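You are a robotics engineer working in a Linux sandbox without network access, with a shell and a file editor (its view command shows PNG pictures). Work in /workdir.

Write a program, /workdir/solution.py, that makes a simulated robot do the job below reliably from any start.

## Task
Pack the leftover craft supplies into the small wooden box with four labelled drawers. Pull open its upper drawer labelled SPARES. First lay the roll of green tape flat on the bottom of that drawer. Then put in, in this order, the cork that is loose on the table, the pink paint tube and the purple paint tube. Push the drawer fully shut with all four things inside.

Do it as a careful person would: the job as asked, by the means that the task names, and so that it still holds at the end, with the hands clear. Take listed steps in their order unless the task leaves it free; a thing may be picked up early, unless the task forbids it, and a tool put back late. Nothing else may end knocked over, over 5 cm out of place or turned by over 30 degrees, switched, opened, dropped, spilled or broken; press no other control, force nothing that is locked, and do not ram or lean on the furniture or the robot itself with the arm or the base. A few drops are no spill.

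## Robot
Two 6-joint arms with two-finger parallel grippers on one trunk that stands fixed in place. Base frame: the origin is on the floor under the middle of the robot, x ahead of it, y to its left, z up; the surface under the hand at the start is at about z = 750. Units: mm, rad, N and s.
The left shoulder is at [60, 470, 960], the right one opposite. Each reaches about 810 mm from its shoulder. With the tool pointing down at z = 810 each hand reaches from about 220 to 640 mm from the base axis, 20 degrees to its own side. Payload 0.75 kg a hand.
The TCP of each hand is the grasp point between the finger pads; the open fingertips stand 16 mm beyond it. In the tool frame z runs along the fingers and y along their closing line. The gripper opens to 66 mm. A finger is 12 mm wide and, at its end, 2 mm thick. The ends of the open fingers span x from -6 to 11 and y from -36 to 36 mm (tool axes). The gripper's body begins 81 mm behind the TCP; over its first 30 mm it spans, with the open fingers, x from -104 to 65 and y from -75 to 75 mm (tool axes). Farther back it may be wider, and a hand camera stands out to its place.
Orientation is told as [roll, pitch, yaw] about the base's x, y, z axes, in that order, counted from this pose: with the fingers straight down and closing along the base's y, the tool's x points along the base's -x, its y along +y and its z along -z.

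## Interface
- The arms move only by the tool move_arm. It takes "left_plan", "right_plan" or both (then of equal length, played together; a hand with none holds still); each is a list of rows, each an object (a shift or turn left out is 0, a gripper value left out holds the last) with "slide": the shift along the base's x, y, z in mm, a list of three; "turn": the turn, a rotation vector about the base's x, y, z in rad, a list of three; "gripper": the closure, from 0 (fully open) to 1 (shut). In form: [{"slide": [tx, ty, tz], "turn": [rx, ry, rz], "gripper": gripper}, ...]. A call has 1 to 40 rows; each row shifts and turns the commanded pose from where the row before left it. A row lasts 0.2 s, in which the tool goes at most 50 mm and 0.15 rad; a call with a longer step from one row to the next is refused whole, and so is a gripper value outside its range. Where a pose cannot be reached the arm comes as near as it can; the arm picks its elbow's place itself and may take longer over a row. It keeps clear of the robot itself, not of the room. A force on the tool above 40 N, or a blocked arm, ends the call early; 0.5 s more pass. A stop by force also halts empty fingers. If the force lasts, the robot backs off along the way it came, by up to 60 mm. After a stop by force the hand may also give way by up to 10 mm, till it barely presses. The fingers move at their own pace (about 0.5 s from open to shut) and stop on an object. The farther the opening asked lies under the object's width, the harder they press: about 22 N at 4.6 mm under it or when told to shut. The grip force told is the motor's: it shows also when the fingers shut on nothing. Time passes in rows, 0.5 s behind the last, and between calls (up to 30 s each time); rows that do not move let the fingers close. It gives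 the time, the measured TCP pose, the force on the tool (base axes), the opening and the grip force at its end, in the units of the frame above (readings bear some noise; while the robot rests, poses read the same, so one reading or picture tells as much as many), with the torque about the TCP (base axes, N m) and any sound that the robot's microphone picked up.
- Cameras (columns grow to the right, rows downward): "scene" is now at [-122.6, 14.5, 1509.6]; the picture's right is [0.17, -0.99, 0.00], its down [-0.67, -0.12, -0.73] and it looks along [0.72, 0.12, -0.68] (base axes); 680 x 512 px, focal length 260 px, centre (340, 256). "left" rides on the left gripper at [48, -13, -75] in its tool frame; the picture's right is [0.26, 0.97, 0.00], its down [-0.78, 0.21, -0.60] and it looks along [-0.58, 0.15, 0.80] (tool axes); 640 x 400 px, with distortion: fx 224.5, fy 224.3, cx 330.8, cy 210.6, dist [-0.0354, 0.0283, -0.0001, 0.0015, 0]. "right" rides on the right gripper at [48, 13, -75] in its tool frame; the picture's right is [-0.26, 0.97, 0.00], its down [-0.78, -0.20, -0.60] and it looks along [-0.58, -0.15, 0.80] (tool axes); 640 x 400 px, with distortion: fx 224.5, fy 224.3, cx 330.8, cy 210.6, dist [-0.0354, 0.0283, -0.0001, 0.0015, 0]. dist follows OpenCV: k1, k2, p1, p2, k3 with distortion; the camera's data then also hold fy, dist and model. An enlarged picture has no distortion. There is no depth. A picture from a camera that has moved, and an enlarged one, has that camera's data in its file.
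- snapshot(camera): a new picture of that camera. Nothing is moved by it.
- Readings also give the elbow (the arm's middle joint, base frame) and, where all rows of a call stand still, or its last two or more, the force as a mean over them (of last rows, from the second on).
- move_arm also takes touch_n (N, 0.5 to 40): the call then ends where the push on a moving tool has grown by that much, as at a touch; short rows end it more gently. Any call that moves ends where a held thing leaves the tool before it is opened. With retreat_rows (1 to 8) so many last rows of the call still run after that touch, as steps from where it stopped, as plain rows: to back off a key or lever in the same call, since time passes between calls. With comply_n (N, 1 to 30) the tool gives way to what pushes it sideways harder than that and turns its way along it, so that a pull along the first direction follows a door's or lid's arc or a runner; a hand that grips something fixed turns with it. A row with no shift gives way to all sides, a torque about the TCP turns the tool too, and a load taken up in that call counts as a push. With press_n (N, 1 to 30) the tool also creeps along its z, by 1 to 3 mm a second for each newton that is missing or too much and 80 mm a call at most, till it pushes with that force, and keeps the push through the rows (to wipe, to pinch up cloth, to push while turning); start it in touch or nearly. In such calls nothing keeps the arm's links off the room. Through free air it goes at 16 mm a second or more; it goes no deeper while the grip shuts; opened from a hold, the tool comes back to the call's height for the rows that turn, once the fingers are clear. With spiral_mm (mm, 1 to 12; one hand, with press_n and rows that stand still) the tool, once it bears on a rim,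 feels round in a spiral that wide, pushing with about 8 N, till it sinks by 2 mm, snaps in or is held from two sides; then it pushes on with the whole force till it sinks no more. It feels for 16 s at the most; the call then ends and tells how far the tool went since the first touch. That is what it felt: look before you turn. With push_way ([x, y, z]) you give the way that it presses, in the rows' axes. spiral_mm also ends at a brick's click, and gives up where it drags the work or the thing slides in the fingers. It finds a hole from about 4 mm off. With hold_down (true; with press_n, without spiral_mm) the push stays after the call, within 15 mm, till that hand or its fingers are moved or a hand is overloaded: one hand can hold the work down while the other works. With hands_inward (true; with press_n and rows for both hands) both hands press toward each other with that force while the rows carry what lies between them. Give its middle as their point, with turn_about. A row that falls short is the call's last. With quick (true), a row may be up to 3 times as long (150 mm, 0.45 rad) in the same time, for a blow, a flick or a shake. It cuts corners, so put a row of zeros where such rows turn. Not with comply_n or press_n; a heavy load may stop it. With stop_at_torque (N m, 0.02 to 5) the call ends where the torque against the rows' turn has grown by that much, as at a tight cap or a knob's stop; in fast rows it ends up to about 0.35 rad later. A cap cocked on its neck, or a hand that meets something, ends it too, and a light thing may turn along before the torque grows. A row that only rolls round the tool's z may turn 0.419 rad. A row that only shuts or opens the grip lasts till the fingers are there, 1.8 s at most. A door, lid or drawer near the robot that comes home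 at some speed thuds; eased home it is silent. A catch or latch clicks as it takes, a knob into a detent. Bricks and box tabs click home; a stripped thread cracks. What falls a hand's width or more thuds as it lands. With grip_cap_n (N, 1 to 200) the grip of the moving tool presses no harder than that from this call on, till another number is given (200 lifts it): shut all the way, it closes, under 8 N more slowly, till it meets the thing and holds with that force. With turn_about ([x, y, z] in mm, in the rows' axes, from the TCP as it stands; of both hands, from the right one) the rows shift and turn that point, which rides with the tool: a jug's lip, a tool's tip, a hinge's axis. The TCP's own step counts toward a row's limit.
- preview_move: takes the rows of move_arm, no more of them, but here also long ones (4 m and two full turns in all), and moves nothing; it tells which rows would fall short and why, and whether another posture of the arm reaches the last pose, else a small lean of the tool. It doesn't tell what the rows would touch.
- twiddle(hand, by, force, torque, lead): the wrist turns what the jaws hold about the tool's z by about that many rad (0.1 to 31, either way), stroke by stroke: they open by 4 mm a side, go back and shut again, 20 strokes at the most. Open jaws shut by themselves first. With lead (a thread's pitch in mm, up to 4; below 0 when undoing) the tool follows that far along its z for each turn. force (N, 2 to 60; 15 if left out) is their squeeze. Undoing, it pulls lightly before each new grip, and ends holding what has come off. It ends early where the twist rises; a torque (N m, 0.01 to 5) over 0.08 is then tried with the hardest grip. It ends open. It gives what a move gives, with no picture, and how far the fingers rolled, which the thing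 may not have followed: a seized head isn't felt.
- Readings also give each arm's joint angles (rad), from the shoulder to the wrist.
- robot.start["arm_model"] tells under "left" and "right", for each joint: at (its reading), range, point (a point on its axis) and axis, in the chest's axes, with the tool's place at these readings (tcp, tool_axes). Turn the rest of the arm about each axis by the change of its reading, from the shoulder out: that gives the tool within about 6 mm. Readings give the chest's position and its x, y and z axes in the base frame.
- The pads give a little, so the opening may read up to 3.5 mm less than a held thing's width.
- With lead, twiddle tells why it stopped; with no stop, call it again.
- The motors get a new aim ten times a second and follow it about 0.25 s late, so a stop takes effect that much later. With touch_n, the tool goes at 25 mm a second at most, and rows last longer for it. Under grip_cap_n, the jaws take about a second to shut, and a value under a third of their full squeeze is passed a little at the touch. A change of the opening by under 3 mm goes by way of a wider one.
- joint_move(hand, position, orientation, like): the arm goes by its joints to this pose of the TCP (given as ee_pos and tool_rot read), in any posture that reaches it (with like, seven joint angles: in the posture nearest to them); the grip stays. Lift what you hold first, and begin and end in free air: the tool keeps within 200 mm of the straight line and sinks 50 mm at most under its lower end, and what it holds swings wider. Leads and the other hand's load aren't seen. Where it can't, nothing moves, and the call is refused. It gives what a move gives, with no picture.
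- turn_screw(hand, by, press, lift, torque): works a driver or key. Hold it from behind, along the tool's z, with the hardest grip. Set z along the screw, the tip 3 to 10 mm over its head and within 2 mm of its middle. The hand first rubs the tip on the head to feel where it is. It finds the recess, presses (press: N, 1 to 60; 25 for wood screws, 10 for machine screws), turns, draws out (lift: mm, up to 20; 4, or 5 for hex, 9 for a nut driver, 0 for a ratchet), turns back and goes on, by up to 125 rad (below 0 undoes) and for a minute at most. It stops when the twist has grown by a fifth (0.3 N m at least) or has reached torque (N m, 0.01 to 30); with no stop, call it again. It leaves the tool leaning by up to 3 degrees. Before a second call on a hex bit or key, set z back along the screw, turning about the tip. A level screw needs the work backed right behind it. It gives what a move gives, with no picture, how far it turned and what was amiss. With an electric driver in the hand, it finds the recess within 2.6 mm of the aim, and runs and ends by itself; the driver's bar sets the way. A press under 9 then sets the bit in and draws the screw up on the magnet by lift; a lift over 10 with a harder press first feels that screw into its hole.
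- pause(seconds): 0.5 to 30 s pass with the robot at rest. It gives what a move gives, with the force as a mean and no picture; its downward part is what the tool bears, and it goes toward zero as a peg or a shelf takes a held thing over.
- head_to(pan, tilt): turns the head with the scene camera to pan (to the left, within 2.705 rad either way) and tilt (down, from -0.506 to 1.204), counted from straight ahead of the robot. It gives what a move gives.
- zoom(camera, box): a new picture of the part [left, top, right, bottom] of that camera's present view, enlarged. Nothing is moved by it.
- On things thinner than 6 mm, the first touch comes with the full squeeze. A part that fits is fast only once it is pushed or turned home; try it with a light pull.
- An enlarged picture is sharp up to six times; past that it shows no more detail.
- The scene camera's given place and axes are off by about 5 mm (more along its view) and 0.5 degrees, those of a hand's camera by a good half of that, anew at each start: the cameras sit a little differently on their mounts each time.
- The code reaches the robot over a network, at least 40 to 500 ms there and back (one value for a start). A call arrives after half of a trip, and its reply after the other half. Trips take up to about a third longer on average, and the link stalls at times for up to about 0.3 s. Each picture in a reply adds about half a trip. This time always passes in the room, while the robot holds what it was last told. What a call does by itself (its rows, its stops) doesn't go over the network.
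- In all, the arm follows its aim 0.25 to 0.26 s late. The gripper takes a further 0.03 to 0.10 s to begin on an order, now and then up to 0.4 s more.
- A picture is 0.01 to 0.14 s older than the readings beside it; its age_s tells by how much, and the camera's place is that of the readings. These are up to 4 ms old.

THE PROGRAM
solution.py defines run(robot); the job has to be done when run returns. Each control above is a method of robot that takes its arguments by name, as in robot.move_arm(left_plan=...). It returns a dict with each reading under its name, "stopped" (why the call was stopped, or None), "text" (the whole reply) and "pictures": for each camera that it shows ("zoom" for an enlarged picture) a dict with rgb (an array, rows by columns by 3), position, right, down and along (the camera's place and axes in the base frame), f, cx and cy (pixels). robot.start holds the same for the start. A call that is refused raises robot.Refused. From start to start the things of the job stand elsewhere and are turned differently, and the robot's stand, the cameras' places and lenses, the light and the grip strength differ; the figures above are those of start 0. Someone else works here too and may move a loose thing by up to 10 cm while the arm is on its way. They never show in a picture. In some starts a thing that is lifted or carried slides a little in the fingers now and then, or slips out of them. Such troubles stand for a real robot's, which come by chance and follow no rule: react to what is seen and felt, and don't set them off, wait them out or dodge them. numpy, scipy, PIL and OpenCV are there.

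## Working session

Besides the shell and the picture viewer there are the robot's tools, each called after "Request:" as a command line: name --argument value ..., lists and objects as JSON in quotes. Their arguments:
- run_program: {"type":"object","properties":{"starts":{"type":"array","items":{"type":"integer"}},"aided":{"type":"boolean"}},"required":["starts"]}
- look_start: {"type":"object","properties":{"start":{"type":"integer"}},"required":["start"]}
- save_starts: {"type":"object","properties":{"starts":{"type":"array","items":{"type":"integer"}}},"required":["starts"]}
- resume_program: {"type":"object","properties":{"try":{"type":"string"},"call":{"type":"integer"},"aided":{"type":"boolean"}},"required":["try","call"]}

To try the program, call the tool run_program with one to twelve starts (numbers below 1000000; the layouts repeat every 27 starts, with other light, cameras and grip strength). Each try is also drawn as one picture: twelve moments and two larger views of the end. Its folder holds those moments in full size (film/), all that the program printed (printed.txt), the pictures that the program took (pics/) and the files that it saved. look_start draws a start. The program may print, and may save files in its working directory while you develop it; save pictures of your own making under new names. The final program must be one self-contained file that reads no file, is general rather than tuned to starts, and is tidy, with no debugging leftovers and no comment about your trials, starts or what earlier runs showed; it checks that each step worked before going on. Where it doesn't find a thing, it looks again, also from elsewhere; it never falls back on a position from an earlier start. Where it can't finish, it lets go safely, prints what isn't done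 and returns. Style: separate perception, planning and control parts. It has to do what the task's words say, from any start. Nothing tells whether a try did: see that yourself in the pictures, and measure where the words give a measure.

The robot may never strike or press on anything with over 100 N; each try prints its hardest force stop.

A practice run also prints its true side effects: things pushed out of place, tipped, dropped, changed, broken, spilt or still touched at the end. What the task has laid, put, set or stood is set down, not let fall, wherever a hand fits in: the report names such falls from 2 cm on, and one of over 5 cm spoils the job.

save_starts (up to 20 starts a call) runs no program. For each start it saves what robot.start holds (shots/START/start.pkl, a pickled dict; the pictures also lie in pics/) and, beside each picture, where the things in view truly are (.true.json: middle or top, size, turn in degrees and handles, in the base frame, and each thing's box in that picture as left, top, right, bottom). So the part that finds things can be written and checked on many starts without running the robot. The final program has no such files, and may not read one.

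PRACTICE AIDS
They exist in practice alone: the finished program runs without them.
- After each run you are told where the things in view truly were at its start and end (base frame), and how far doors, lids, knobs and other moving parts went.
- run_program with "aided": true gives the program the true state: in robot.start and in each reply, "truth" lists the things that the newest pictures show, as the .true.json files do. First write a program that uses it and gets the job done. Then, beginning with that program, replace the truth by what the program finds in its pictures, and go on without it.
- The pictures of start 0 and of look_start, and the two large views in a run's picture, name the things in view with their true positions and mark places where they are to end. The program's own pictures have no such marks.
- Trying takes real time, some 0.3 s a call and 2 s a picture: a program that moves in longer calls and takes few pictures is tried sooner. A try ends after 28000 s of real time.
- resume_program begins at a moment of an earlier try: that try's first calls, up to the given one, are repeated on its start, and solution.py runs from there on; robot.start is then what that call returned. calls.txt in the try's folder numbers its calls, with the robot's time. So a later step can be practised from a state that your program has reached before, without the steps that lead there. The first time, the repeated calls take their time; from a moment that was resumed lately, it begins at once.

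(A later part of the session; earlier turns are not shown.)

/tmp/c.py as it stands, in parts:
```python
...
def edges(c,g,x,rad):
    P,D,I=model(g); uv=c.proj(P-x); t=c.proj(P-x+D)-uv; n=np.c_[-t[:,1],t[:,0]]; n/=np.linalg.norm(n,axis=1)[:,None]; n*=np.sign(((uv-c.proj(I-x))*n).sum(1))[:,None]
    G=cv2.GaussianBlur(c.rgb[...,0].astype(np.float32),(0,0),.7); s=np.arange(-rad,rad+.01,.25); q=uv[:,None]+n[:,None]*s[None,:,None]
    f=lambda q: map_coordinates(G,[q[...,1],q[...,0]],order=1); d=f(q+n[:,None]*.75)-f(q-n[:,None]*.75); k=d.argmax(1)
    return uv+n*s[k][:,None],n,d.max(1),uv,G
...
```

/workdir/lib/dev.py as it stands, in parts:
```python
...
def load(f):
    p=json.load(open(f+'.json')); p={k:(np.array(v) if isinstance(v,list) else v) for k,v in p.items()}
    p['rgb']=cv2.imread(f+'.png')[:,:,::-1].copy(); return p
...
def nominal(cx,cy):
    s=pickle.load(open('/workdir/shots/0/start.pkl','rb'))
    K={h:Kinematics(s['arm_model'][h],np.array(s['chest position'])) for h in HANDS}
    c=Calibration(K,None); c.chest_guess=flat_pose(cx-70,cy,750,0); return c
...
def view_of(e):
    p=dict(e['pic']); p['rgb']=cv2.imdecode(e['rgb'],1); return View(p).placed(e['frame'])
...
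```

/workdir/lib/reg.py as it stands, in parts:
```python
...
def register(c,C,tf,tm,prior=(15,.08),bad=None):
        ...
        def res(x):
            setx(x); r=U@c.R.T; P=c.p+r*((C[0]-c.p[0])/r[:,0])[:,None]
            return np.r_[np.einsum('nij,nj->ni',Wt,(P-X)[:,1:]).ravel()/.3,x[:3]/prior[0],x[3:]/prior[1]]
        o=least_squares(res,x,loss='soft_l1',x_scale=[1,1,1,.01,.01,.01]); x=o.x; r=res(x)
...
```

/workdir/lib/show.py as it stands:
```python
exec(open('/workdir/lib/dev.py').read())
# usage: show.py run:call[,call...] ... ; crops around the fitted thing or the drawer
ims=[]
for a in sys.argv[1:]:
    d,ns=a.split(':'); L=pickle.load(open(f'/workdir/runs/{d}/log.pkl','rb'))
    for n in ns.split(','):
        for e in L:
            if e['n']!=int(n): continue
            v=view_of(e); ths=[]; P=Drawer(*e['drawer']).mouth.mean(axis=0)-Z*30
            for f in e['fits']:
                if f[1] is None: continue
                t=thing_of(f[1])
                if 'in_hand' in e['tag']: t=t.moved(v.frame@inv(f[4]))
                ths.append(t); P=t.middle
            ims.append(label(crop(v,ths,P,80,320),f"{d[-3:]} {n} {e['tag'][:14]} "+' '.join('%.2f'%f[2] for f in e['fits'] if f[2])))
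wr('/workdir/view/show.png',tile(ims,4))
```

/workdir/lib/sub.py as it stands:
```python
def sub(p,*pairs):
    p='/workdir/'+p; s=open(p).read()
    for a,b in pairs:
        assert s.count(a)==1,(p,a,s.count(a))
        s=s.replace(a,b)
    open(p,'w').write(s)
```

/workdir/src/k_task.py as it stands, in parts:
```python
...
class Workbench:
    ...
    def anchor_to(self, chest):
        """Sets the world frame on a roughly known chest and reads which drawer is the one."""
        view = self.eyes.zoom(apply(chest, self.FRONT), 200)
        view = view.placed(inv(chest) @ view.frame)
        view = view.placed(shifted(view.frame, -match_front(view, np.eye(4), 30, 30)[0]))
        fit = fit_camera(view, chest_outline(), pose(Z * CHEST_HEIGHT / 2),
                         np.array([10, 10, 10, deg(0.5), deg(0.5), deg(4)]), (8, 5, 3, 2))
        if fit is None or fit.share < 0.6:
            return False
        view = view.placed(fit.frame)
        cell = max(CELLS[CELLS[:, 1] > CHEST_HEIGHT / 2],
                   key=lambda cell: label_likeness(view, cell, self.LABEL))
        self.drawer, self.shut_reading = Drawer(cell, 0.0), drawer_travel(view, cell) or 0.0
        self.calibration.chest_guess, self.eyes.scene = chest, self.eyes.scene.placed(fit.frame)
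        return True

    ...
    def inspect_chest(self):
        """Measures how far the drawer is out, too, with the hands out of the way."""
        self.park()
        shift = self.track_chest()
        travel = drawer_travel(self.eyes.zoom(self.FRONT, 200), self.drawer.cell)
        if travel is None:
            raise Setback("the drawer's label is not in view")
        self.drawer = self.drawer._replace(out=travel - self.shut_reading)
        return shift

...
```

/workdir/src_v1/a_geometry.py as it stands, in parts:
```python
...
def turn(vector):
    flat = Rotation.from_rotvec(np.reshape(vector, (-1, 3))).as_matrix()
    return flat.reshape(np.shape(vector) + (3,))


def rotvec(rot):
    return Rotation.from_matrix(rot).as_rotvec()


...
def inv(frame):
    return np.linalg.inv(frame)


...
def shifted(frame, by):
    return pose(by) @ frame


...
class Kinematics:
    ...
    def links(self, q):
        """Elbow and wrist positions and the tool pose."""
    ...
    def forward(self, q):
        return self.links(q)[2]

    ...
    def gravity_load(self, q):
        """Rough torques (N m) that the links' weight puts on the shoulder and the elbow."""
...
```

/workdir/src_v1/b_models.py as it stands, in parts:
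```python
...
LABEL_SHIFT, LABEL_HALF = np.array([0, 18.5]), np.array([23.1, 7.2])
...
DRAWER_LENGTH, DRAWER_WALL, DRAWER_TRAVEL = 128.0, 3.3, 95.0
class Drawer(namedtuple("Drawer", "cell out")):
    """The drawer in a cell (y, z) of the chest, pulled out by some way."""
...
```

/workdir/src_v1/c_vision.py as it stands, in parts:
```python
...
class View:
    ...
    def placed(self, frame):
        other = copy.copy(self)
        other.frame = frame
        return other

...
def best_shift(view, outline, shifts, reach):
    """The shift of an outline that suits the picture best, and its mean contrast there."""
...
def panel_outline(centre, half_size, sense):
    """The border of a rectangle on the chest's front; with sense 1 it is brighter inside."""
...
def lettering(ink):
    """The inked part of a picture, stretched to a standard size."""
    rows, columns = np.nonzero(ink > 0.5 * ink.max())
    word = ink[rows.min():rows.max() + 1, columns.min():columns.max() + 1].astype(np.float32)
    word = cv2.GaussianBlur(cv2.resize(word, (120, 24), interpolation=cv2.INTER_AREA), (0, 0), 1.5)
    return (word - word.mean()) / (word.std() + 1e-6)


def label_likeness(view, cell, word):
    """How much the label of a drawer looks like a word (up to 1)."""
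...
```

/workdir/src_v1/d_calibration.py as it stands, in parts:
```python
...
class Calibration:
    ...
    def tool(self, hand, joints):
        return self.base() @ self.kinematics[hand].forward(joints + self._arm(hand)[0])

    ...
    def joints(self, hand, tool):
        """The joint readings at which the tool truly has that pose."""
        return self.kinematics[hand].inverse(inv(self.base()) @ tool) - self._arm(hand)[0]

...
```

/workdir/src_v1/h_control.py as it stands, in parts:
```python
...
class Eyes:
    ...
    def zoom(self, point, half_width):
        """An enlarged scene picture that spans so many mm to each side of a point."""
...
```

```bash
cd /workdir; awk '$1>=130 && $1<=181' runs/025_start218/trace.txt | grep -v "search " | cut -c1-170 | sed -E 's/ +/ /g'; python3 lib/show.py 025_start218:132,133,147,149,168,177
```

```text
130 take<pack r 4 [ -99.5 -197.5 43.3] err [1.6 1.5 4.3] 0.3 F [11.3, 9.3, -10.6] w 12.1 el 1.73 
130 PLACE pink tube cost 14.0 fall 14.0 at [-26.6 -34.4 132. ] ypr [11.7 19.6 23.5] way [-0.5 -0.4 1. ]
131 travel<carry_to r 19 [-96.6 -77.9 239.4] err [ 4.7 -5.4 -5.7] 3.4 F [-17.7, -16.9, -6.5] w 12.1 el 1.00 
132 fit look_in_hand<carry_to pink tube moved [0.3 0. 0. ] [1.4 4.6 2.6] 0.77 0.72
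132 fit look_in_hand<carry_to pink tube moved [-0.3 0. 1.6] [0. 7.2 1. ] 0.76 0.75
133 fit_camera track_chest<stow ('0.94', array([ 0., -0., -0.]))
133 chest moved [ 0. -0. -0. -0. 0. 0.] total [-0.1 -0.1 -0. -0. 0. 0. ]
134 stow<pack r 2 [-96.6 -77.9 239.4] err [ 3.9 -4. 0.5] 2.2 F [19.8, 21.0, 3.6] w 12.0 el 1.01 
135 stow<pack r 2 [-96.6 -77.9 239.4] err [ 2.8 -3.2 0.8] 1.4 F [19.3, 21.0, 4.1] w 12.0 el 1.02 
136 stow<pack r 1 [-96.6 -77.9 239.4] err [ 1.8 -1.5 1. ] 0.8 F [18.1, 20.7, 4.0] w 12.0 el 1.02 
137 stow<pack r 4 [-87.9 -70.7 220.4] err [ 0.3 -2.6 -4.1] 1.1 F [-17.7, -17.4, -3.2] w 12.0 el 1.00 
138 stow<pack r 4 [-76. -60.7 194.4] err [ 0.4 -1.9 -2.1] 0.4 F [-18.9, -17.8, -3.2] w 12.0 el 0.95 
139 stow<pack r 5 [-64.2 -50.8 168.4] err [ 0.1 -0.8 -0.3] 0.1 F [-20.3, -19.2, -3.1] w 12.0 el 0.87 
140 stow<pack r 5 [-57.8 -45.4 154.4] err [-0.2 -1.3 -0.8] 0.1 F [-20.3, -19.9, -1.1] w 12.0 el 0.82 
141 let_go<stow opening 20.9 -> 21.1 tcp [-56.9 -45.5 154.3]
142 stow<pack r 6 [-66.9 -53.1 174.4] err [-0. -1.5 3.7] 0.4 F [23.5, 23.0, 1.8] w 21.1 el 0.89 
143 stow<pack r 8 [-96.6 -77.9 239.4] err [1.6 0.5 3.5] 0.4 F [18.2, 17.8, 1.9] w 21.1 el 1.02 
144 look_in_drawer<stow opening 66.0 -> 65.8 tcp [-96.8 -77.9 242.6]
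146 travel<look_in_drawer r 34 [-45.4 -51. 206.3] err [1.2 0.2 1.1] 1.1 F [4.0, 3.8, 5.9] w 65.8 el 0.97 
148 travel<park r 20 [-275.4 -571.5 330.8] err [ 4. -0.1 1.1] 1.3 F [11.4, -1.5, 5.9] w 65.8 el 1.84 
149 INDRAWER pink tube ('0.75 0.87', array([-25.4, -35.6, 123.9]), 'top 135', 'tilt 3')
150 fit_camera track_chest<inspect_chest ('0.94', array([-0., 0., -0.]))
150 chest moved [-0. 0. -0. -0. 0. -0.1] total [-0.2 -0.1 -0. -0. 0. -0. ]
151 drawer out 47.4
152 travel<slide_drawer l 17 [-109.4 -51. 144.9] err [-5.1 -1.6 -0.8] 1.9 F [0.9, -2.4, 4.6] w 65.7 el 1.27 
153 slide_drawer opening 38 -> 37.7 tcp [-115.1 -52. 139.9]
154 fit_camera chest_in_place<slide_drawer ('0.81', array([ 0.5, -0.1, -0.2]))
155 slide_drawer l 4 [-82.1 -51. 130.4] err [-4.1 -0.2 -2.1] 1.3 F [-9.8, 16.0, 4.3] w 37.7 el 1.18 
156 slide_drawer l 1 [-82.1 -51. 130.4] err [-1.9 0.2 -1.6] 0.6 F [-9.8, 17.5, 3.6] w 38.0 el 1.16 
157 slide_drawer l 1 [-82.1 -51. 130.4] err [-1.3 -0.1 -1. ] 0.6 F [-10.3, 18.1, 3.3] w 38.1 el 1.16 
158 slide_drawer l 3 [-69.7 -51. 123.8] err [ 0.1 -0.1 0.3] 0.2 F [-10.2, 17.0, 3.9] w 38.1 el 1.11 
159 slide_drawer opening 0 -> 15.3 tcp [-68.8 -51.5 124.2]
160 slide_drawer l 7 [-107.9 -51.5 124.2] err [ 1.2 -0.1 -0.4] 0.2 F [10.3, -19.1, -8.4] w 15.3 el 1.23 
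161 slide_drawer l 16 [-115.9 -51.5 124.2] err [ 2.1 1.8 -0.2] 0.3 F [11.6, -20.4, -10.0] w 15.3 el 1.26 
162 slide_drawer opening 38 -> 38.3 tcp [-116. -50.5 124.7]
163 slide_drawer l 4 [-153.7 -49.7 145. ] err [ 0.7 -1.5 2.1] 0.3 F [7.7, -17.2, -7.2] w 38.3 el 1.35 
164 travel<park l 18 [-265.6 468.2 330.8] err [4.1 1.5 4.9] 0.6 F [11.4, 1.2, 5.8] w 38.3 el 1.82 
165 fit_camera track_chest<inspect_chest ('0.96', array([-0.3, -0.8, -0. ]))
165 chest moved [-1.3 1.2 -0. -0. 0. -0.5] total [-1.4 1. -0. -0. 0. -0.5]
166 drawer out 48.4
167 travel<slide_drawer l 16 [-106.6 -51. 150.3] err [-1.1 -1.7 14.3] 1.3 F [-1.0, -1.0, 12.5] w 38.6 el 1.21 
168 slide_drawer opening 38 -> 38.2 tcp [-108.1 -52.7 164.2]
169 fit_camera chest_in_place<slide_drawer ('0.42', array([-9.1, 0.6, -1.2]))
169 RETREAT the chest is no longer where it was
170 travel<park l 16 [-268.4 464.7 330.8] err [ 3.8 -2.5 0.1] 0.9 F [10.8, 0.9, 3.6] w 38.1 el 1.84 
171 fit_camera track_chest<inspect_chest ('0.94', array([-0.9, -0.3, -0. ]))
171 chest moved [-2.9 -0.3 -0. -0. 0. -1. ] total [-4.4 0.8 -0. -0. 0. -1.5]
172 drawer out 49.2
173 travel<slide_drawer l 16 [-107.4 -51. 150.3] err [ 0.8 1.4 11.7] 1.2 F [-3.1, 0.0, 13.6] w 39.2 el 1.26 
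174 slide_drawer opening 38 -> 39.2 tcp [-106.8 -49.5 160.9]
175 fit_camera chest_in_place<slide_drawer ('0.27', array([-11.7, -0.4, 3.3]))
177 retreat opening 73.8 -> 65.8 tcp [-254.8 -579.9 332.8]
178 retreat r 3 [-275.4 -571.5 330.8] err [ 2.4 -0.8 0.8] 1.0 F [10.5, -3.4, 5.6] w 65.8 el 1.90 
178 RETREAT the chest is no longer where it was
179 travel<park l 16 [-273.2 460.4 330.8] err [5. 1.8 0.1] 1.2 F [11.1, 1.5, 3.6] w 38.2 el 1.83 
180 fit_camera track_chest<inspect_chest ('0.83', array([5.5, 0.5, 0. ]))
180 chest moved [-10.5 -12.5 0. 0. 0. 5.1] total [-15.2 -11.4 -0. -0. 0. 3.6]
181 drawer out 94.8
```

```bash
cd /workdir; grep -n "def drawer_travel" -B32 -A32 src/*.py | cut -d- -f3- | cut -c1-110; cat lib/dev.py | head -40; python3 - <<'EOF'
import pickle,cv2,numpy as np
L=pickle.load(open('runs/025_start218/log.pkl','rb'))
ims=[cv2.imdecode(e['rgb'],1)[...,::-1] for n in (116,151,166,181) for e in L if e['n']==n]
cv2.imwrite('view/a.png',np.vstack([np.hstack(ims[:2]),np.hstack(ims[2:])]))
EOF
```

```text
    corner = apply(chest, (0, CHEST_HALF_WIDTH + reach_y, CHEST_HEIGHT + reach_z))
    shape = (CHEST_HEIGHT + 2 * reach_z, 2 * (CHEST_HALF_WIDTH + reach_y))
    flat = band_pass(*view.rectify(view.light, corner, -chest[:3, 1], -Z, shape))
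    scores = cv2.matchTemplate(flat, front_pattern(), cv2.TM_CCORR_NORMED)
    row, column = np.unravel_index(scores.argmax(), scores.shape)
    return chest[:3, 1] * (reach_y - column) + Z * (reach_z - row), scores.max()


def search_chest(view, level, depths, side, reach):
    """The rough pose of the chest on a table at that level, or None."""
    best, best_score = None, 0.25
    for x, yaw in grid(depths, deg(np.arange(-20, 21, 5))):
        guess = flat_pose(x, side, level, yaw)
        shift, score = match_front(view, guess, reach, 30)
        if score > best_score:
            middle = guess[:3, 3] + shift + Z * CHEST_HEIGHT / 2
            foot = view.on_level(view.project(middle), level + CHEST_HEIGHT / 2)
            best, best_score = flat_pose(foot[0], foot[1], level, yaw), score
    return best


def chest_motion(view, cell, guess):
    """The chest's pose near a guess, or None. The drawer in the cell may be out any way."""
    placed = view.placed(inv(guess) @ view.frame)
    placed.hide([box_corners(*Drawer(cell, DRAWER_TRAVEL).box())])
    outline, steps = chest_outline(cell), np.arange(-20, 21.0)
    shift, _ = best_shift(placed, outline, grid(steps, steps, [0]), 2)
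    fit = fit_camera(placed.placed(shifted(placed.frame, -shift)), outline, np.eye(4),
                     np.array([10, 10, 0.01, 1e-5, 1e-5, deg(3)]), (6, 3, 2))
    return view.frame @ inv(fit.frame) if fit and fit.share > 0.6 else None


src/c_vision.py:267:def drawer_travel(view, cell):
    """How far a drawer is out, by its label, or None. A label lower down can look alike."""
    outline = panel_outline(cell + LABEL_SHIFT, LABEL_HALF, 1)
    matches = [best_shift(view, outline, np.outer(np.arange(low, low + 35, 0.2), -X), 1.2)
               for low in (-5, 30, 65)]
    wanted = max(0.06, 0.7 * max(score for _, score in matches))
    return next((-shift[0] for shift, score in matches if score >= wanted), None)


def lettering(ink):
    """The inked part of a picture, stretched to a standard size."""
    rows, columns = np.nonzero(ink > 0.5 * ink.max())
    word = ink[rows.min():rows.max() + 1, columns.min():columns.max() + 1].astype(np.float32)
    word = cv2.GaussianBlur(cv2.resize(word, (120, 24), interpolation=cv2.INTER_AREA), (0, 0), 1.5)
    return (word - word.mean()) / (word.std() + 1e-6)


def label_likeness(view, cell, word):
    """How much the label of a drawer looks like a word (up to 1)."""
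    half = LABEL_HALF - 1.7
    corner = np.append(0, cell + LABEL_SHIFT + half)
    shape = (int(8 * half[1]), int(8 * half[0]))
    label, _ = view.rectify(view.light, corner, -Y / 4, -Z / 4, shape)
    printed = np.zeros((90, 60 * len(word)), np.uint8)
    cv2.putText(printed, word, (10, 65), cv2.FONT_HERSHEY_SIMPLEX, 2, 255, 7)
    ink = np.maximum(np.percentile(label, 85) - label, 0) + 1e-6
    return float(np.mean(lettering(ink) * lettering(printed)))

import glob,sys,pickle,json
_src=''.join(open(f).read() for f in sorted(glob.glob('/workdir/src/*.py')))
open('/tmp/joined.py','w').write(_src)
exec(compile(_src,'/tmp/joined.py','exec'))
np.set_printoptions(precision=2,suppress=True,linewidth=220)
def load(f):
    p=json.load(open(f+'.json')); p={k:(np.array(v) if isinstance(v,list) else v) for k,v in p.items()}
    p['rgb']=cv2.imread(f+'.png')[:,:,::-1].copy(); return p
def wr(f,im): cv2.imwrite(f,np.ascontiguousarray(im[:,:,::-1]))
def tile(ims,nc):
    H=max(i.shape[0] for i in ims); W=max(i.shape[1] for i in ims); b=[]
    for i in ims:
        c=np.zeros((H,W,3),np.uint8); c[:i.shape[0],:i.shape[1]]=i if i.ndim==3 else i[...,None]; b.append(c)
    while len(b)%nc: b.append(b[0]*0)
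    return np.vstack([np.hstack(b[k:k+nc]) for k in range(0,len(b),nc)])
def gridim(im,res,step,a0=0,b0=0,sa=1,sb=1):
    im=im.copy(); o=im.copy()
    for k in range(0,int(im.shape[1]/res)+1,step):
        cv2.line(o,(int(k*res),0),(int(k*res),im.shape[0]),(0,255,255),1); cv2.putText(im,str(a0+sa*k),(int(k*res)+1,12),0,.38,(255,255,255),1)
    for k in range(0,int(im.shape[0]/res)+1,step):
        cv2.line(o,(0,int(k*res)),(im.shape[1],int(k*res)),(0,255,255),1); cv2.putText(im,str(b0+sb*k),(1,int(k*res)-2),0,.38,(255,255,255),1)
    return cv2.addWeighted(im,.75,o,.25,0)
def reading(rd,h): return pose(rd[h+'_ee_pos'],Rotation.from_euler('xyz',rd[h+'_tool_rot']).as_matrix()@TOOL_DOWN)

def nominal(cx,cy):
    s=pickle.load(open('/workdir/shots/0/start.pkl','rb'))
    K={h:Kinematics(s['arm_model'][h],np.array(s['chest position'])) for h in HANDS}
    c=Calibration(K,None); c.chest_guess=flat_pose(cx-70,cy,750,0); return c
def overlay(v,things,box=None,sc=1,cols=((0,255,255),(0,0,255),(255,255,255),(255,0,0))):
    im=cv2.resize(v.rgb,None,fx=sc,fy=sc,interpolation=cv2.INTER_CUBIC)
    hid=cv2.resize(v.hidden,None,fx=sc,fy=sc,interpolation=cv2.INTER_NEAREST)>0; im[hid]=im[hid]*.6+np.array([0,0,60])
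    for t,c in zip(things,cols*3):
        if t is None: continue
        for P,_ in visible_parts(t.body):
            px=(v.project(apply(t.frame,P))+.5)*sc-.5
            cv2.polylines(im,[np.round(cv2.convexHull(px.astype(np.float32))*16).astype(np.int32)],True,c,1,cv2.LINE_AA,4)
    return im if box is None else im[max(0,int(box[1]*sc)):int(box[3]*sc),max(0,int(box[0]*sc)):int(box[2]*sc)]
def crop(v,things,P,mm=60,out=300):
    u,w=v.project(P); r=mm*v.scale_at(np.array(P,float)); sc=max(1,round(out/2/r,1))
    im=overlay(v,things,None,sc); M=np.array([[out/2/r/sc,0,out/2-(u+.5)*out/2/r],[0,out/2/r/sc,out/2-(w+.5)*out/2/r]])
```

View /workdir/view/a.png

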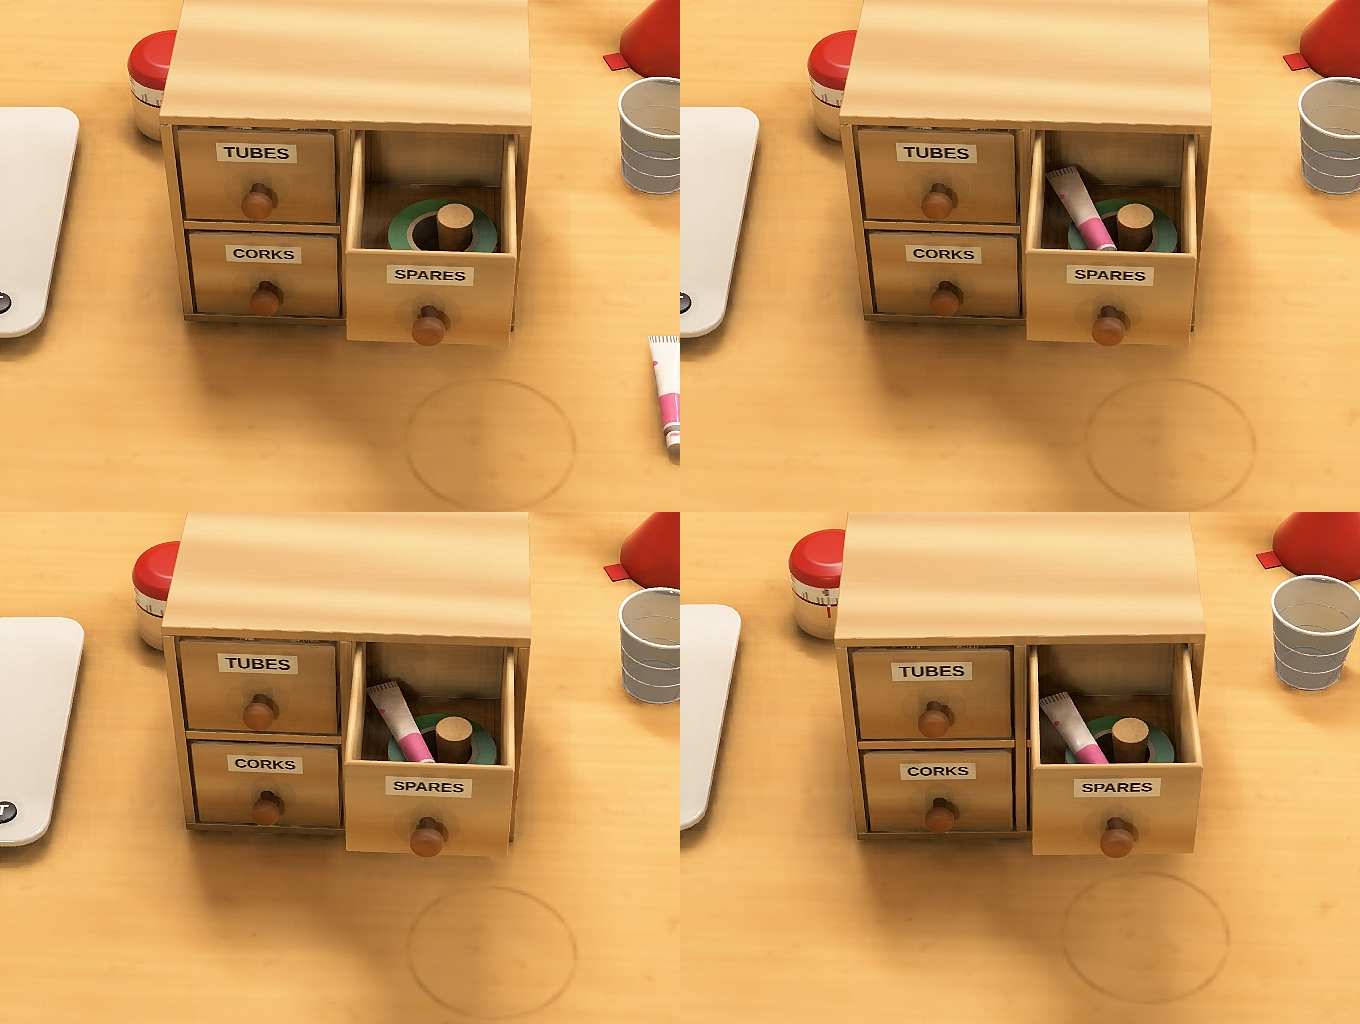

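```bash
cd /workdir; tail -12 lib/dev.py | cut -c1-220; cat > lib/travel_test.py <<'EOF'
exec(open('/workdir/lib/dev.py').read())
from multiprocessing import Pool
def one(d):
    out=[]
    for e in pickle.load(open(d+'/log.pkl','rb')):
        if e['cam']=='zoom' and e['tag'].startswith('inspect_chest'):
            v=view_of(e); cell=e['drawer'][0]
            outline = panel_outline(cell + LABEL_SHIFT, LABEL_HALF, 1)
            m=[best_shift(v, outline, np.outer(np.arange(low, low + 35, 0.2), -X), 1.2) for low in (-5, 30, 65)]
            out.append((d[-12:],e['n'],e['drawer'][1],[(-s[0],sc,label_likeness(v.placed(shifted(v.frame,-s)),cell,'SPARES')) for s,sc in m]))
    return out
R=sum(Pool(4).map(one,sorted(os.path.dirname(f) for f in glob.glob('/workdir/runs/02[0-9]*/log.pkl'))),[])
pickle.dump(R,open('/tmp/tt.pkl','wb'))
EOF
sed -i '1a import os' lib/travel_test.py; python3 lib/travel_test.py; python3 - <<'EOF'
import pickle,numpy as np
np.set_printoptions(precision=2,suppress=True,linewidth=200)
R=pickle.load(open('/tmp/tt.pkl','rb')); print(len(R))
b=[];s=[]
for d,n,exp,c in R:
    c=np.array(c); k=np.argmax(c[:,2]); o=np.argsort(-c[:,2])
    b.append((c[k,1],c[k,2],c[o[1],2]))
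    if abs(c[k,0]-exp)>5 or c[k,2]-c[o[1],2]<0.2: print(d,n,round(exp,1),c.ravel())
b=np.array(b); print(b.min(0),b.mean(0),b.max(0))
EOF
```

```text
TN={'tape':'insulating tape','cork':'bottle cork','pink tube':'pink paint tube','purple tube':'purple paint tube'}
def true_at(truth,name):
    d={t['name']:t for t in (truth or [])}
    if TN[name] not in d: return None
    return np.array(d[TN[name]]['centre'],float)
def chest_true(truth):
    d={t['name']:t for t in truth}; c=np.array(d['spares drawer']['centre'],float); return np.array([c[0]-64+d['spares drawer']['now'],c[1]+51,750])

def angle_between(a, b):
    return norm(rotvec(b[..., :3, :3] @ np.swapaxes(a[..., :3, :3], -1, -2)), axis=-1)


317
020_start112 169 15.6 [ 4.    0.23 -0.16 33.8   0.03 -0.19 82.4   0.08  0.14]
020_start123 150 16.8 [ 4.4   0.22 -0.03 60.8   0.03 -0.04 78.    0.11  0.17]
020_start125 176 14.5 [ 2.4   0.22 -0.04 58.2   0.03 -0.05 76.8   0.12  0.21]
021_start125 239 93.0 [19.6   0.04  0.12 59.8   0.1  -0.09 82.2   0.22  0.59]
025_start218 172 48.4 [10.    0.06 -0.06 49.2   0.19  0.03 94.2   0.25  0.64]
025_start218 181 49.2 [ 7.    0.05 -0.1  53.6   0.11 -0.13 94.8   0.24  0.64]
[ 0.08  0.14 -0.16] [0.23 0.61 0.02] [0.26 0.73 0.23]
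```

```bash
cd /workdir; python3 - <<'EOF'
import pickle,cv2,numpy as np
ims=[]
for d,n in (('020_start112',169),('020_start123',150),('020_start125',176)):
    L=pickle.load(open(f'runs/{d}/log.pkl','rb'))
    ims+=[cv2.imdecode(e['rgb'],1)[80:400,130:560,::-1] for e in L if e['n']==n]
    print([(e['n'],e['tag'],np.round(e['drawer'][1],1)) for e in L if n-20<e['n']<n+8])
cv2.imwrite('view/a.png',np.hstack(ims))
EOF
awk '$1>=160 && $1<=170' runs/020_start112/trace.txt | cut -c1-150
```

```text
[(150, 'look_at<take', np.float64(15.6)), (154, 'look_at<take', np.float64(15.6)), (161, 'look_in_hand<carry_to', np.float64(15.6)), (168, 'track_chest<inspect_chest', np.float64(15.6)), (169, 'inspect_chest', np.float64(15.6)), (172, 'chest_in_place<slide_drawer', np.float64(4.0))]
[(132, 'chest_in_place<slide_drawer', np.float64(94.4)), (138, 'chest_in_place<slide_drawer', np.float64(77.9)), (140, 'chest_in_place<slide_drawer', np.float64(58.8)), (142, 'chest_in_place<slide_drawer', np.float64(39.0)), (144, 'chest_in_place<slide_drawer', np.float64(21.9)), (149, 'track_chest<inspect_chest', np.float64(16.8)), (150, 'inspect_chest', np.float64(16.8)), (151, 'survey<find', np.float64(4.4)), (152, 'survey<find', np.float64(4.4))]
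[(158, 'chest_in_place<slide_drawer', np.float64(93.2)), (164, 'chest_in_place<slide_drawer', np.float64(75.7)), (166, 'chest_in_place<slide_drawer', np.float64(57.7)), (168, 'chest_in_place<slide_drawer', np.float64(40.7)), (170, 'chest_in_place<slide_drawer', np.float64(22.5)), (175, 'track_chest<inspect_chest', np.float64(14.5)), (176, 'inspect_chest', np.float64(14.5)), (177, 'survey<find', np.float64(2.4)), (178, 'survey<find', np.float64(2.4))]
160 travel<travel l 35 [-247.3  -36.3   63.2] err [ 0.9  1.3 -0.5] 1.1 F [3.6, -2.4, 4.7] w 17.8 el 1.44 
161   fit look_in_hand<carry_to cork moved [-2.2  0.5 -2.1] [ 1.2 -4.4  2.4] 0.62 0.48
161   fit look_in_hand<carry_to cork moved [-2.8  0.9 -4.7] [-2.5  0.6 -0.6] 0.76 0.44
162 set_down<pack l 4 [-247.3  -36.3   31.2] err [-1.2  2.4 -2.8] 0.7 F [-6.3, 6.0, 5.4] w 17.8 el 1.45 
163 set_down<pack l 3 [-247.3  -36.3   19.2] err [-0.1  1.3 -0.7] 0.6 F [-12.3, 9.1, 5.9] w 17.8 el 1.44 
165 let_go<set_down opening 40 -> 39.3 tcp [-246.3  -34.5   17.2]
166 set_down<pack l 5 [-221.1  -15.5   62.9] err [0.7 0.9 0.7] 0.6 F [-3.8, 1.5, -7.9] w 39.3 el 1.41 
167 travel<travel l 15 [-269.5  418.   331.1] err [5.  1.6 6. ] 1.1 F [12.3, 2.2, 4.8] w 39.3 el 1.82 
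168   fit_camera track_chest<inspect_chest ('0.96', array([-0., -0., -0.]))
168 chest moved [-0. -0. -0.  0. -0. -0.] total [-0.2  0.3 -0.   0.  -0.  -0.2]
169 drawer out 4.0
170 travel<travel l 16 [-62.2 -51.  150.3] err [-4.4 -3.7 -1.6] 0.8 F [2.4, -3.0, 5.5] w 39.3 el 1.33 
```

View /workdir/view/a.png

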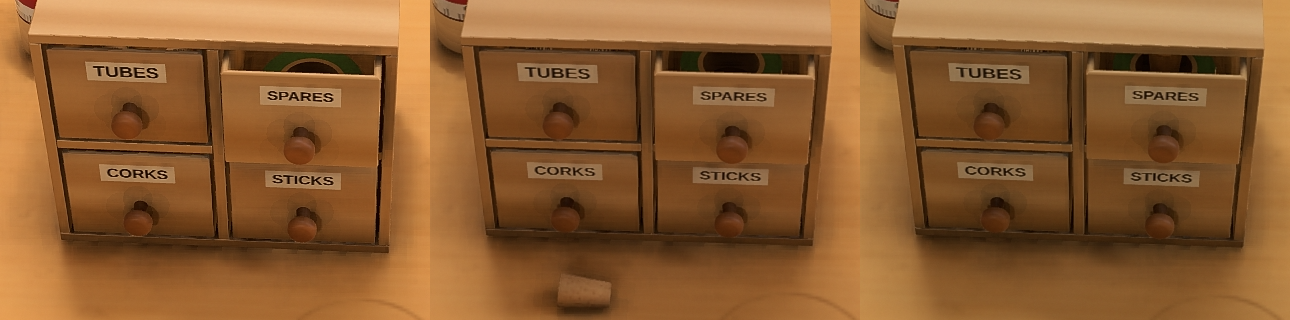

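```bash
cd /workdir; python3 - <<'EOF'
exec(open('lib/sub.py').read())
s=open('src/c_vision.py').read()
a=s.index('def drawer_travel'); b=s.index('def lettering')
s=s[:a]+s[b:]
open('src/c_vision.py','w').write(s)
sub('src/c_vision.py',
("def label_likeness(view, cell, word):","def label_likeness(view, drawer, word):"),
("np.append(0, cell + LABEL_SHIFT + half)","np.append(-drawer.out, drawer.cell + LABEL_SHIFT + half)"),
("""    return float(np.mean(lettering(ink) * lettering(printed)))
""","""    return float(np.mean(lettering(ink) * lettering(printed)))


def drawer_travel(view, cell, word):
    \"\"\"How far a drawer is out, or None: roughly by its label's word, finely by its edges.\"\"\"
    likeness, rough = max((label_likeness(view, Drawer(cell, out), word), out)
                          for out in np.arange(-4, DRAWER_TRAVEL + 5, 1.5))
    shift, score = best_shift(view, panel_outline(cell + LABEL_SHIFT, LABEL_HALF, 1),
                              np.outer(rough + np.arange(-5, 5, 0.2), -X), 1.2)
    return -shift[0] if likeness > 0.3 and score > 0.06 else None
"""))
sub('src/k_task.py',
("""                   key=lambda cell: label_likeness(view, cell, self.LABEL))
        self.drawer, self.shut_reading = Drawer(cell, 0.0), drawer_travel(view, cell) or 0.0
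""","""                   key=lambda cell: label_likeness(view, Drawer(cell, 0.0), self.LABEL))
        self.drawer = Drawer(cell, 0.0)
        self.shut_reading = drawer_travel(view, cell, self.LABEL) or 0.0
"""),
("drawer_travel(self.eyes.zoom(self.FRONT, 200), self.drawer.cell)","drawer_travel(self.eyes.zoom(self.FRONT, 200), self.drawer.cell, self.LABEL)"))
EOF
cat > lib/travel_test.py <<'EOF'
exec(open('/workdir/lib/dev.py').read())
import os,time
from multiprocessing import Pool
def one(d):
    out=[]
    for e in pickle.load(open(d+'/log.pkl','rb')):
        if e['cam']=='zoom' and e['tag'].startswith('inspect_chest'):
            v=view_of(e); cell=e['drawer'][0]; t=time.process_time()
            r=drawer_travel(v,cell,'SPARES'); t=time.process_time()-t
            outs=np.arange(-4,100,1.5); lk=np.array([label_likeness(v,Drawer(cell,o),'SPARES') for o in outs])
            far=abs(outs-(r if r is not None else 999))>8
            out.append((d[-12:],e['n'],e['drawer'][1],r,outs[lk.argmax()],lk.max(),lk[far].max(),t))
    return out
R=sum(Pool(4).map(one,sorted(os.path.dirname(f) for f in glob.glob('/workdir/runs/0[12][0-9]*/log.pkl') if int(f[14:17])>=17)),[])
print(len(R))
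for r in R:
    if r[3] is None or abs(r[3]-r[2])>3 or r[5]-r[6]<0.15: print(r[:2],np.array(r[2:],float))
A=np.array([r[2:] for r in R if r[3] is not None]); print('rough-fine',(A[:,2]-A[:,1]).min(),(A[:,2]-A[:,1]).max(),'lk',A[:,3].min(),A[:,3].mean(),'other',A[:,4].max(),A[:,4].mean(),'t',A[:,5].mean())
EOF
python3 lib/travel_test.py 2>&1 | tail -30
```

```text
438
('019_start111', 192) [ 1.2  12.8  11.    0.69  0.2   0.09]
('019_start112', 190) [15.06 20.   20.    0.65  0.17  0.07]
('019_start114', 144) [94.2  77.1  78.5   0.66  0.11  0.08]
('019_start119', 157) [ 1.8  12.6  11.    0.67  0.19  0.08]
('019_start119', 174) [91.43 95.3  96.5   0.65  0.16  0.08]
('020_start112', 183) [91.15 94.8  95.    0.65  0.12  0.09]
('021_start125', 239) [93.   82.1  84.5   0.62  0.16  0.09]
('025_start218', 172) [48.4  94.2  95.    0.67  0.13  0.08]
('025_start218', 181) [49.2  94.7  96.5   0.69  0.18  0.08]
rough-fine -2.4000000000000066 2.799999999999997 lk 0.49408289790153503 0.6372962021800481 other 0.26367247104644775 0.15861722762317962 t 0.08476584118036527
```

```bash
cd /workdir; sed -i 's/likeness > 0.3 and/likeness > 0.35 and/' src/c_vision.py; cat > lib/lagfit.py <<'EOF'
exec(open('/workdir/lib/dev.py').read())
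K=nominal(600,0).kinematics
D=[]
for f in sorted(sum((glob.glob(f'/workdir/runs/{p}*/joints.pkl') for p in sys.argv[1:]),[])):
    for e in pickle.load(open(f,'rb')):
        if not e['free'] or e['stopped'] or 'slide_drawer'==e['tag']: continue
        k=K[e['hand']]; q=e['got']; elbow,wrist,tool=k.links(q)
        R=tool[:3,:3]; waist=turn(Z*q[0]); fore=waist@turn(Y*(q[1]+q[2]))
        axes=np.array([Z,waist[:,1],waist[:,1],fore[:,2],(fore@turn(Z*q[3]))[:,1],R[:,2]])
        tq=np.array([[np.cross(R[:,i],-Z)@a for i in range(3)] for a in axes])
        D.append(dict(e,lag=(e['cmd']-e['got'])*1000,tq=tq,g=k.gravity_load(q),run=f[-19:-11],q=q))
print(len(D))
lag=np.array([d['lag'] for d in D]); S=np.array([d['sense'] for d in D]); tq=np.array([d['tq'] for d in D]); G=np.array([d['g'] for d in D]); Q=np.array([d['q'] for d in D])
def fit(j,cols,names):
    A=np.column_stack(cols); m=abs(S[:,j])>0.9; w=np.ones(m.sum())
    for _ in range(8):
        c=np.linalg.lstsq(A[m]*w[:,None],lag[m,j]*w,rcond=None)[0]; r=lag[m,j]-A[m]@c; w=1/np.sqrt(np.maximum(1,abs(r)/5))
    print('j%d'%(j+1),'raw %.1f'%lag[m,j].std(),'res %.1f p95 %.1f'%(r.std(),np.percentile(abs(r),95)),dict(zip(names,np.round(c,1).tolist())))
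    return lag[:,j]-A@c
one=np.ones(len(D))
if __name__=='__main__':
    fit(0,[one,S[:,0]],['1','s'])
    fit(1,[one,S[:,1],G[:,0],G[:,0]*S[:,1]],['1','s','g','gs'])
    fit(1,[one,S[:,1],G[:,0],G[:,0]*S[:,1],tq[:,1,2],G[:,1]],['1','s','g','gs','tz','ge'])
    fit(2,[one,S[:,2],G[:,1]],['1','s','g'])
    fit(2,[one,S[:,2],G[:,1],tq[:,2,2],G[:,0],Q[:,2]],['1','s','g','tz','gsh','q'])
    for j in (3,4,5):
        fit(j,[one,S[:,j]],['1','s'])
        fit(j,[one,S[:,j],*tq[:,j].T],['1','s','tx','ty','tz'])
        fit(j,[one,S[:,j],*tq[:,j].T,Q[:,j],tq[:,3,2]],['1','s','tx','ty','tz','q','t4z'])
EOF
python3 lib/lagfit.py 025
```

```text
352
j1 raw 4.7 res 4.3 p95 9.5 {'1': -1.5, 's': 2.1}
j2 raw 25.1 res 9.6 p95 20.2 {'1': 16.9, 's': 26.7, 'g': -4.3, 'gs': 0.3}
j2 raw 25.1 res 8.0 p95 15.7 {'1': 43.1, 's': 6.7, 'g': -2.0, 'gs': 2.5, 'tz': 6.1, 'ge': -13.3}
j3 raw 21.9 res 17.6 p95 31.1 {'1': -27.1, 's': 12.6, 'g': 7.9}
j3 raw 21.9 res 12.7 p95 25.6 {'1': 372.8, 's': 9.9, 'g': -35.7, 'tz': 27.6, 'gsh': -19.1, 'q': -95.9}
j4 raw 24.1 res 22.4 p95 55.2 {'1': -2.3, 's': 4.9}
j4 raw 24.1 res 20.5 p95 48.9 {'1': 0.7, 's': 5.9, 'tx': -11.0, 'ty': 1.1, 'tz': -14.5}
j4 raw 24.1 res 10.0 p95 18.0 {'1': 1.8, 's': 4.1, 'tx': -11.5, 'ty': -0.6, 'tz': 44.5, 'q': 61.3, 't4z': 44.5}
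j5 raw 16.8 res 16.3 p95 30.2 {'1': -17.1, 's': 3.6}
j5 raw 16.8 res 13.9 p95 24.1 {'1': -15.3, 's': 1.2, 'tx': -7.0, 'ty': 6.6, 'tz': -27.6}
j5 raw 16.8 res 11.3 p95 22.8 {'1': 14.6, 's': 3.9, 'tx': -8.4, 'ty': 7.5, 'tz': -30.8, 'q': -26.3, 't4z': -20.3}
j6 raw 24.3 res 23.1 p95 57.7 {'1': 1.7, 's': 3.8}
j6 raw 24.3 res 20.9 p95 47.7 {'1': 3.8, 's': 5.0, 'tx': 23.0, 'ty': 10.3, 'tz': 0.0}
j6 raw 24.3 res 19.9 p95 46.1 {'1': -0.3, 's': 4.7, 'tx': 13.3, 'ty': 4.6, 'tz': 0.0, 'q': -2.8, 't4z': 21.1}
```

```bash
cd /workdir; cat > lib/lagfit2.py <<'EOF'
__name__='x'
exec(open('/workdir/lib/lagfit.py').read())
def jac(k,q):
    T=k.forward(q); Tn=k.forward(q+1e-5*np.eye(6))
    return np.vstack([((Tn[:,:3,3]-T[:3,3])/1e-5/1000).T,(rotvec(Tn[:,:3,:3]@T[:3,:3].T)/1e-5).T])
Js=np.array([jac(K[d['hand']],d['q']) for d in D]); N=len(D); side=np.array([1 if d['hand']=='left' else -1 for d in D])
def run(w,mode):
    W=np.diag([1,1,1,w*w,w*w,w*w]); H=np.linalg.inv(np.swapaxes(Js,1,2)@W@Js+1e-4*np.eye(6)*0)
    cols=[];names=[]
    def add(n,c): cols.append(c.ravel()); names.append(n)
    E=np.eye(6)
    for j in range(6): add('s%d'%(j+1),S[:,j,None]*E[j])
    add('gs2',(S[:,1]*G[:,0])[:,None]*E[1])
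    for j in (1,2,4): add('c%d'%(j+1),np.ones((N,1))*E[j])
    add('g2',G[:,0,None]*E[1]); add('g3',G[:,1,None]*E[2])
    add('t4',tq[:,3,2,None]*E[3]); add('t5',tq[:,4,2,None]*E[4])
    if mode:
        for j in range(6): add('L%d'%(j+1),H[:,:,j]*Q[:,j,None])
        for j in (1,2,4): add('R%d'%(j+1),H[:,:,j])
        for j in (0,5): add('R%d'%(j+1),H[:,:,j]*side[:,None])
    A=np.column_stack(cols); m=(abs(S)>0.9).ravel(); y=lag.ravel(); wt=np.ones(m.sum())
    for _ in range(8):
        c=np.linalg.lstsq(A[m]*wt[:,None],y[m]*wt,rcond=None)[0]; r=y[m]-A[m]@c; wt=1/np.sqrt(np.maximum(1,abs(r)/4))
    r=(y-A@c).reshape(N,6); mm=m.reshape(N,6)
    print(w,mode,np.array([r[mm[:,j],j].std() for j in range(6)]),dict(zip(names,np.round(c,2).tolist())))
    return r
run(1,0)
for w in (0.1,0.2,0.3,0.5,1): run(w,1)
EOF
python3 lib/lagfit2.py 025
```

```text
352
1 0 [ 4.33  9.65 17.62 22.28 14.71 23.18] {'s1': 2.44, 's2': 26.84, 's3': 12.74, 's4': 3.54, 's5': 2.73, 's6': 3.36, 'gs2': 0.28, 'c2': 16.89, 'c3': -27.11, 'c5': -13.31, 'g2': -4.34, 'g3': 7.86, 't4': -8.43, 't5': -22.43}
0.1 1 [ 3.34  6.45 11.89  7.76 10.78  8.43] {'s1': 3.13, 's2': 10.34, 's3': 11.4, 's4': 5.31, 's5': 7.43, 's6': 5.21, 'gs2': 1.56, 'c2': 35.35, 'c3': -10.68, 'c5': 7.87, 'g2': -5.53, 'g3': -2.63, 't4': 15.24, 't5': 2.75, 'L1': -0.02, 'L2': 0.6, 'L3': -0.11, 'L4': 0.06, 'L5': -0.08, 'L6': -0.02, 'R2': -0.14, 'R3': 0.12, 'R5': -0.09, 'R1': -0.14, 'R6': 0.02}
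0.2 1 [ 3.36  6.52 11.13  7.43 10.57  7.86] {'s1': 3.23, 's2': 9.6, 's3': 10.1, 's4': 4.65, 's5': 6.41, 's6': 5.17, 'gs2': 1.55, 'c2': 31.21, 'c3': -6.97, 'c5': 3.07, 'g2': -5.93, 'g3': -1.74, 't4': 12.6, 't5': 2.57, 'L1': -0.06, 'L2': 1.8, 'L3': -0.37, 'L4': 0.17, 'L5': -0.2, 'L6': -0.05, 'R2': -0.18, 'R3': 0.63, 'R5': -0.25, 'R1': -0.37, 'R6': 0.06}
0.3 1 [ 3.33  6.54 10.9   7.34 10.6   7.47] {'s1': 3.26, 's2': 8.73, 's3': 9.76, 's4': 4.15, 's5': 5.6, 's6': 4.93, 'gs2': 1.63, 'c2': 19.64, 'c3': -5.2, 'c5': -0.79, 'g2': -5.21, 'g3': -0.75, 't4': 8.27, 't5': -0.56, 'L1': -0.1, 'L2': 2.37, 'L3': -0.53, 'L4': 0.22, 'L5': -0.29, 'L6': -0.1, 'R2': 0.34, 'R3': 1.24, 'R5': -0.21, 'R1': -0.48, 'R6': 0.08}
0.5 1 [ 3.36  6.47 10.6   7.48 10.7   7.27] {'s1': 3.1, 's2': 8.33, 's3': 9.72, 's4': 3.57, 's5': 5.09, 's6': 4.62, 'gs2': 1.71, 'c2': 12.26, 'c3': -10.22, 'c5': -0.64, 'g2': -4.34, 'g3': 0.12, 't4': 3.18, 't5': -4.41, 'L1': -0.11, 'L2': 2.5, 'L3': -0.42, 'L4': 0.26, 'L5': -0.37, 'L6': -0.2, 'R2': 0.87, 'R3': 1.59, 'R5': -0.08, 'R1': -0.55, 'R6': 0.11}
1 1 [ 3.49  6.4  10.41  7.82 10.69  7.22] {'s1': 2.92, 's2': 8.75, 's3': 9.67, 's4': 3.22, 's5': 4.95, 's6': 4.32, 'gs2': 1.69, 'c2': 11.29, 'c3': -19.32, 'c5': 0.32, 'g2': -3.92, 'g3': 1.51, 't4': 0.29, 't5': -6.79, 'L1': -0.12, 'L2': 2.42, 'L3': -0.19, 'L4': 0.32, 'L5': -0.4, 'L6': -0.32, 'R2': 1.08, 'R3': 1.61, 'R5': 0.05, 'R1': -0.59, 'R6': 0.15}
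```

```bash
cd /workdir; cat > lib/lagfit3.py <<'EOF'
src=open('/workdir/lib/lagfit2.py').read().split('def run')[0]; exec(src)
Ji=np.linalg.inv(Js); Rs=np.array([K[d['hand']].forward(d['q'])[:3,:3] for d in D]); runs=sorted({d['run'] for d in D}); RI=np.array([runs.index(d['run']) for d in D])
def run(modes,show=True):
    cols=[];names=[]
    def add(n,c): cols.append(c.ravel()); names.append(n)
    E=np.eye(6)
    for j in range(6): add('s%d'%(j+1),S[:,j,None]*E[j])
    add('gs2',(S[:,1]*G[:,0])[:,None]*E[1]); add('gs3',(S[:,2]*G[:,1])[:,None]*E[2])
    for j in (1,2,4): add('c%d'%(j+1),np.ones((N,1))*E[j])
    add('g2',G[:,0,None]*E[1]); add('g3',G[:,1,None]*E[2])
    add('t4',tq[:,3,2,None]*E[3]); add('t5',tq[:,4,2,None]*E[4])
    groups={'all':np.ones(N)} if 'hand' not in modes else {h:(side==s)*1. for h,s in (('l',1),('r',-1))}
    if 'run' in modes: groups={f'{h}{i}':((side==s)&(RI==i))*1. for h,s in (('l',1),('r',-1)) for i in range(len(runs))}
    for g,m in groups.items():
        if 'p' in modes:
            for i in range(3): add(g+'p%d'%i,Ji[:,:,i]*m[:,None])
        if 'rb' in modes:
            for i in range(3): add(g+'rb%d'%i,Ji[:,:,3+i]*m[:,None])
        if 'rt' in modes:
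            for i in range(3): add(g+'rt%d'%i,np.einsum('nij,nj->ni',Ji[:,:,3:],Rs[:,:,i])*m[:,None])
    A=np.column_stack(cols); m=(abs(S)>0.9).ravel(); y=lag.ravel(); wt=np.ones(m.sum())
    for _ in range(8):
        c=np.linalg.lstsq(A[m]*wt[:,None],y[m]*wt,rcond=None)[0]; r=y[m]-A[m]@c; wt=1/np.sqrt(np.maximum(1,abs(r)/4))
    r=(y-A@c).reshape(N,6); mm=m.reshape(N,6)
    print(modes,np.array([r[mm[:,j],j].std() for j in range(6)]),dict(zip(names,np.round(c,1).tolist())) if show else '')
    return r
run(['p']);run(['p','rb']);run(['p','rt']);run(['p','rt','hand']);run(['p','rt','run'],0);run(['p','rb','run'],0)
EOF
python3 lib/lagfit3.py 025
```

```text
352
['p'] [ 4.44  6.5  11.66 12.2  11.35 14.8 ] {'s1': 2.2, 's2': 0.2, 's3': 2.9, 's4': 2.7, 's5': 5.8, 's6': 1.2, 'gs2': 2.7, 'gs3': 2.5, 'c2': -5.5, 'c3': 19.3, 'c5': 11.4, 'g2': -2.3, 'g3': -12.9, 't4': 18.1, 't5': -0.3, 'allp0': -0.2, 'allp1': -1.1, 'allp2': -11.0}
['p', 'rb'] [ 4.33  6.3  11.33 11.14 11.02 14.84] {'s1': 2.2, 's2': 0.5, 's3': 2.5, 's4': 1.7, 's5': 5.5, 's6': -0.5, 'gs2': 2.7, 'gs3': 2.6, 'c2': -4.8, 'c3': 18.0, 'c5': 11.6, 'g2': -2.4, 'g3': -12.6, 't4': 18.4, 't5': -0.5, 'allp0': -0.1, 'allp1': -0.1, 'allp2': -10.8, 'allrb0': 3.3, 'allrb1': -1.1, 'allrb2': 4.1}
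['p', 'rt'] [4.   5.86 9.67 7.92 9.89 8.82] {'s1': 2.3, 's2': 4.2, 's3': 10.1, 's4': 4.7, 's5': 3.0, 's6': 1.9, 'gs2': 2.2, 'gs3': -0.5, 'c2': -9.5, 'c3': 12.0, 'c5': 6.7, 'g2': -1.9, 'g3': -9.1, 't4': 2.4, 't5': -4.4, 'allp0': -0.0, 'allp1': -0.3, 'allp2': -10.4, 'allrt0': 0.2, 'allrt1': 7.7, 'allrt2': -3.8}
['p', 'rt', 'hand'] [3.18 4.53 6.85 5.25 5.45 5.78] {'s1': 2.6, 's2': 7.9, 's3': 7.4, 's4': 3.5, 's5': 4.4, 's6': 4.1, 'gs2': 1.7, 'gs3': 0.2, 'c2': -5.3, 'c3': 2.4, 'c5': 2.4, 'g2': -2.7, 'g3': -3.6, 't4': -7.3, 't5': -3.6, 'lp0': 0.6, 'lp1': -1.4, 'lp2': -9.1, 'lrt0': -7.9, 'lrt1': 4.3, 'lrt2': -0.5, 'rp0': 1.4, 'rp1': 0.2, 'rp2': -8.7, 'rrt0': 6.6, 'rrt1': 7.7, 'rrt2': 1.0}
['p', 'rt', 'run'] [2.44 3.59 5.44 4.8  4.61 5.32] 
['p', 'rb', 'run'] [ 3.31  5.52  9.88 11.15 10.4  12.54] 
```

Request:
save_starts --starts '[213,217,218,221]'

```text
shots/213: start.pkl, pics/000_scene.true.json, pics/000_right.true.json, pics/000_left.true.json
shots/217: start.pkl, pics/000_scene.true.json, pics/000_right.true.json, pics/000_left.true.json
shots/218: start.pkl, pics/000_scene.true.json, pics/000_right.true.json, pics/000_left.true.json
shots/221: start.pkl, pics/000_scene.true.json, pics/000_right.true.json, pics/000_left.true.json
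```

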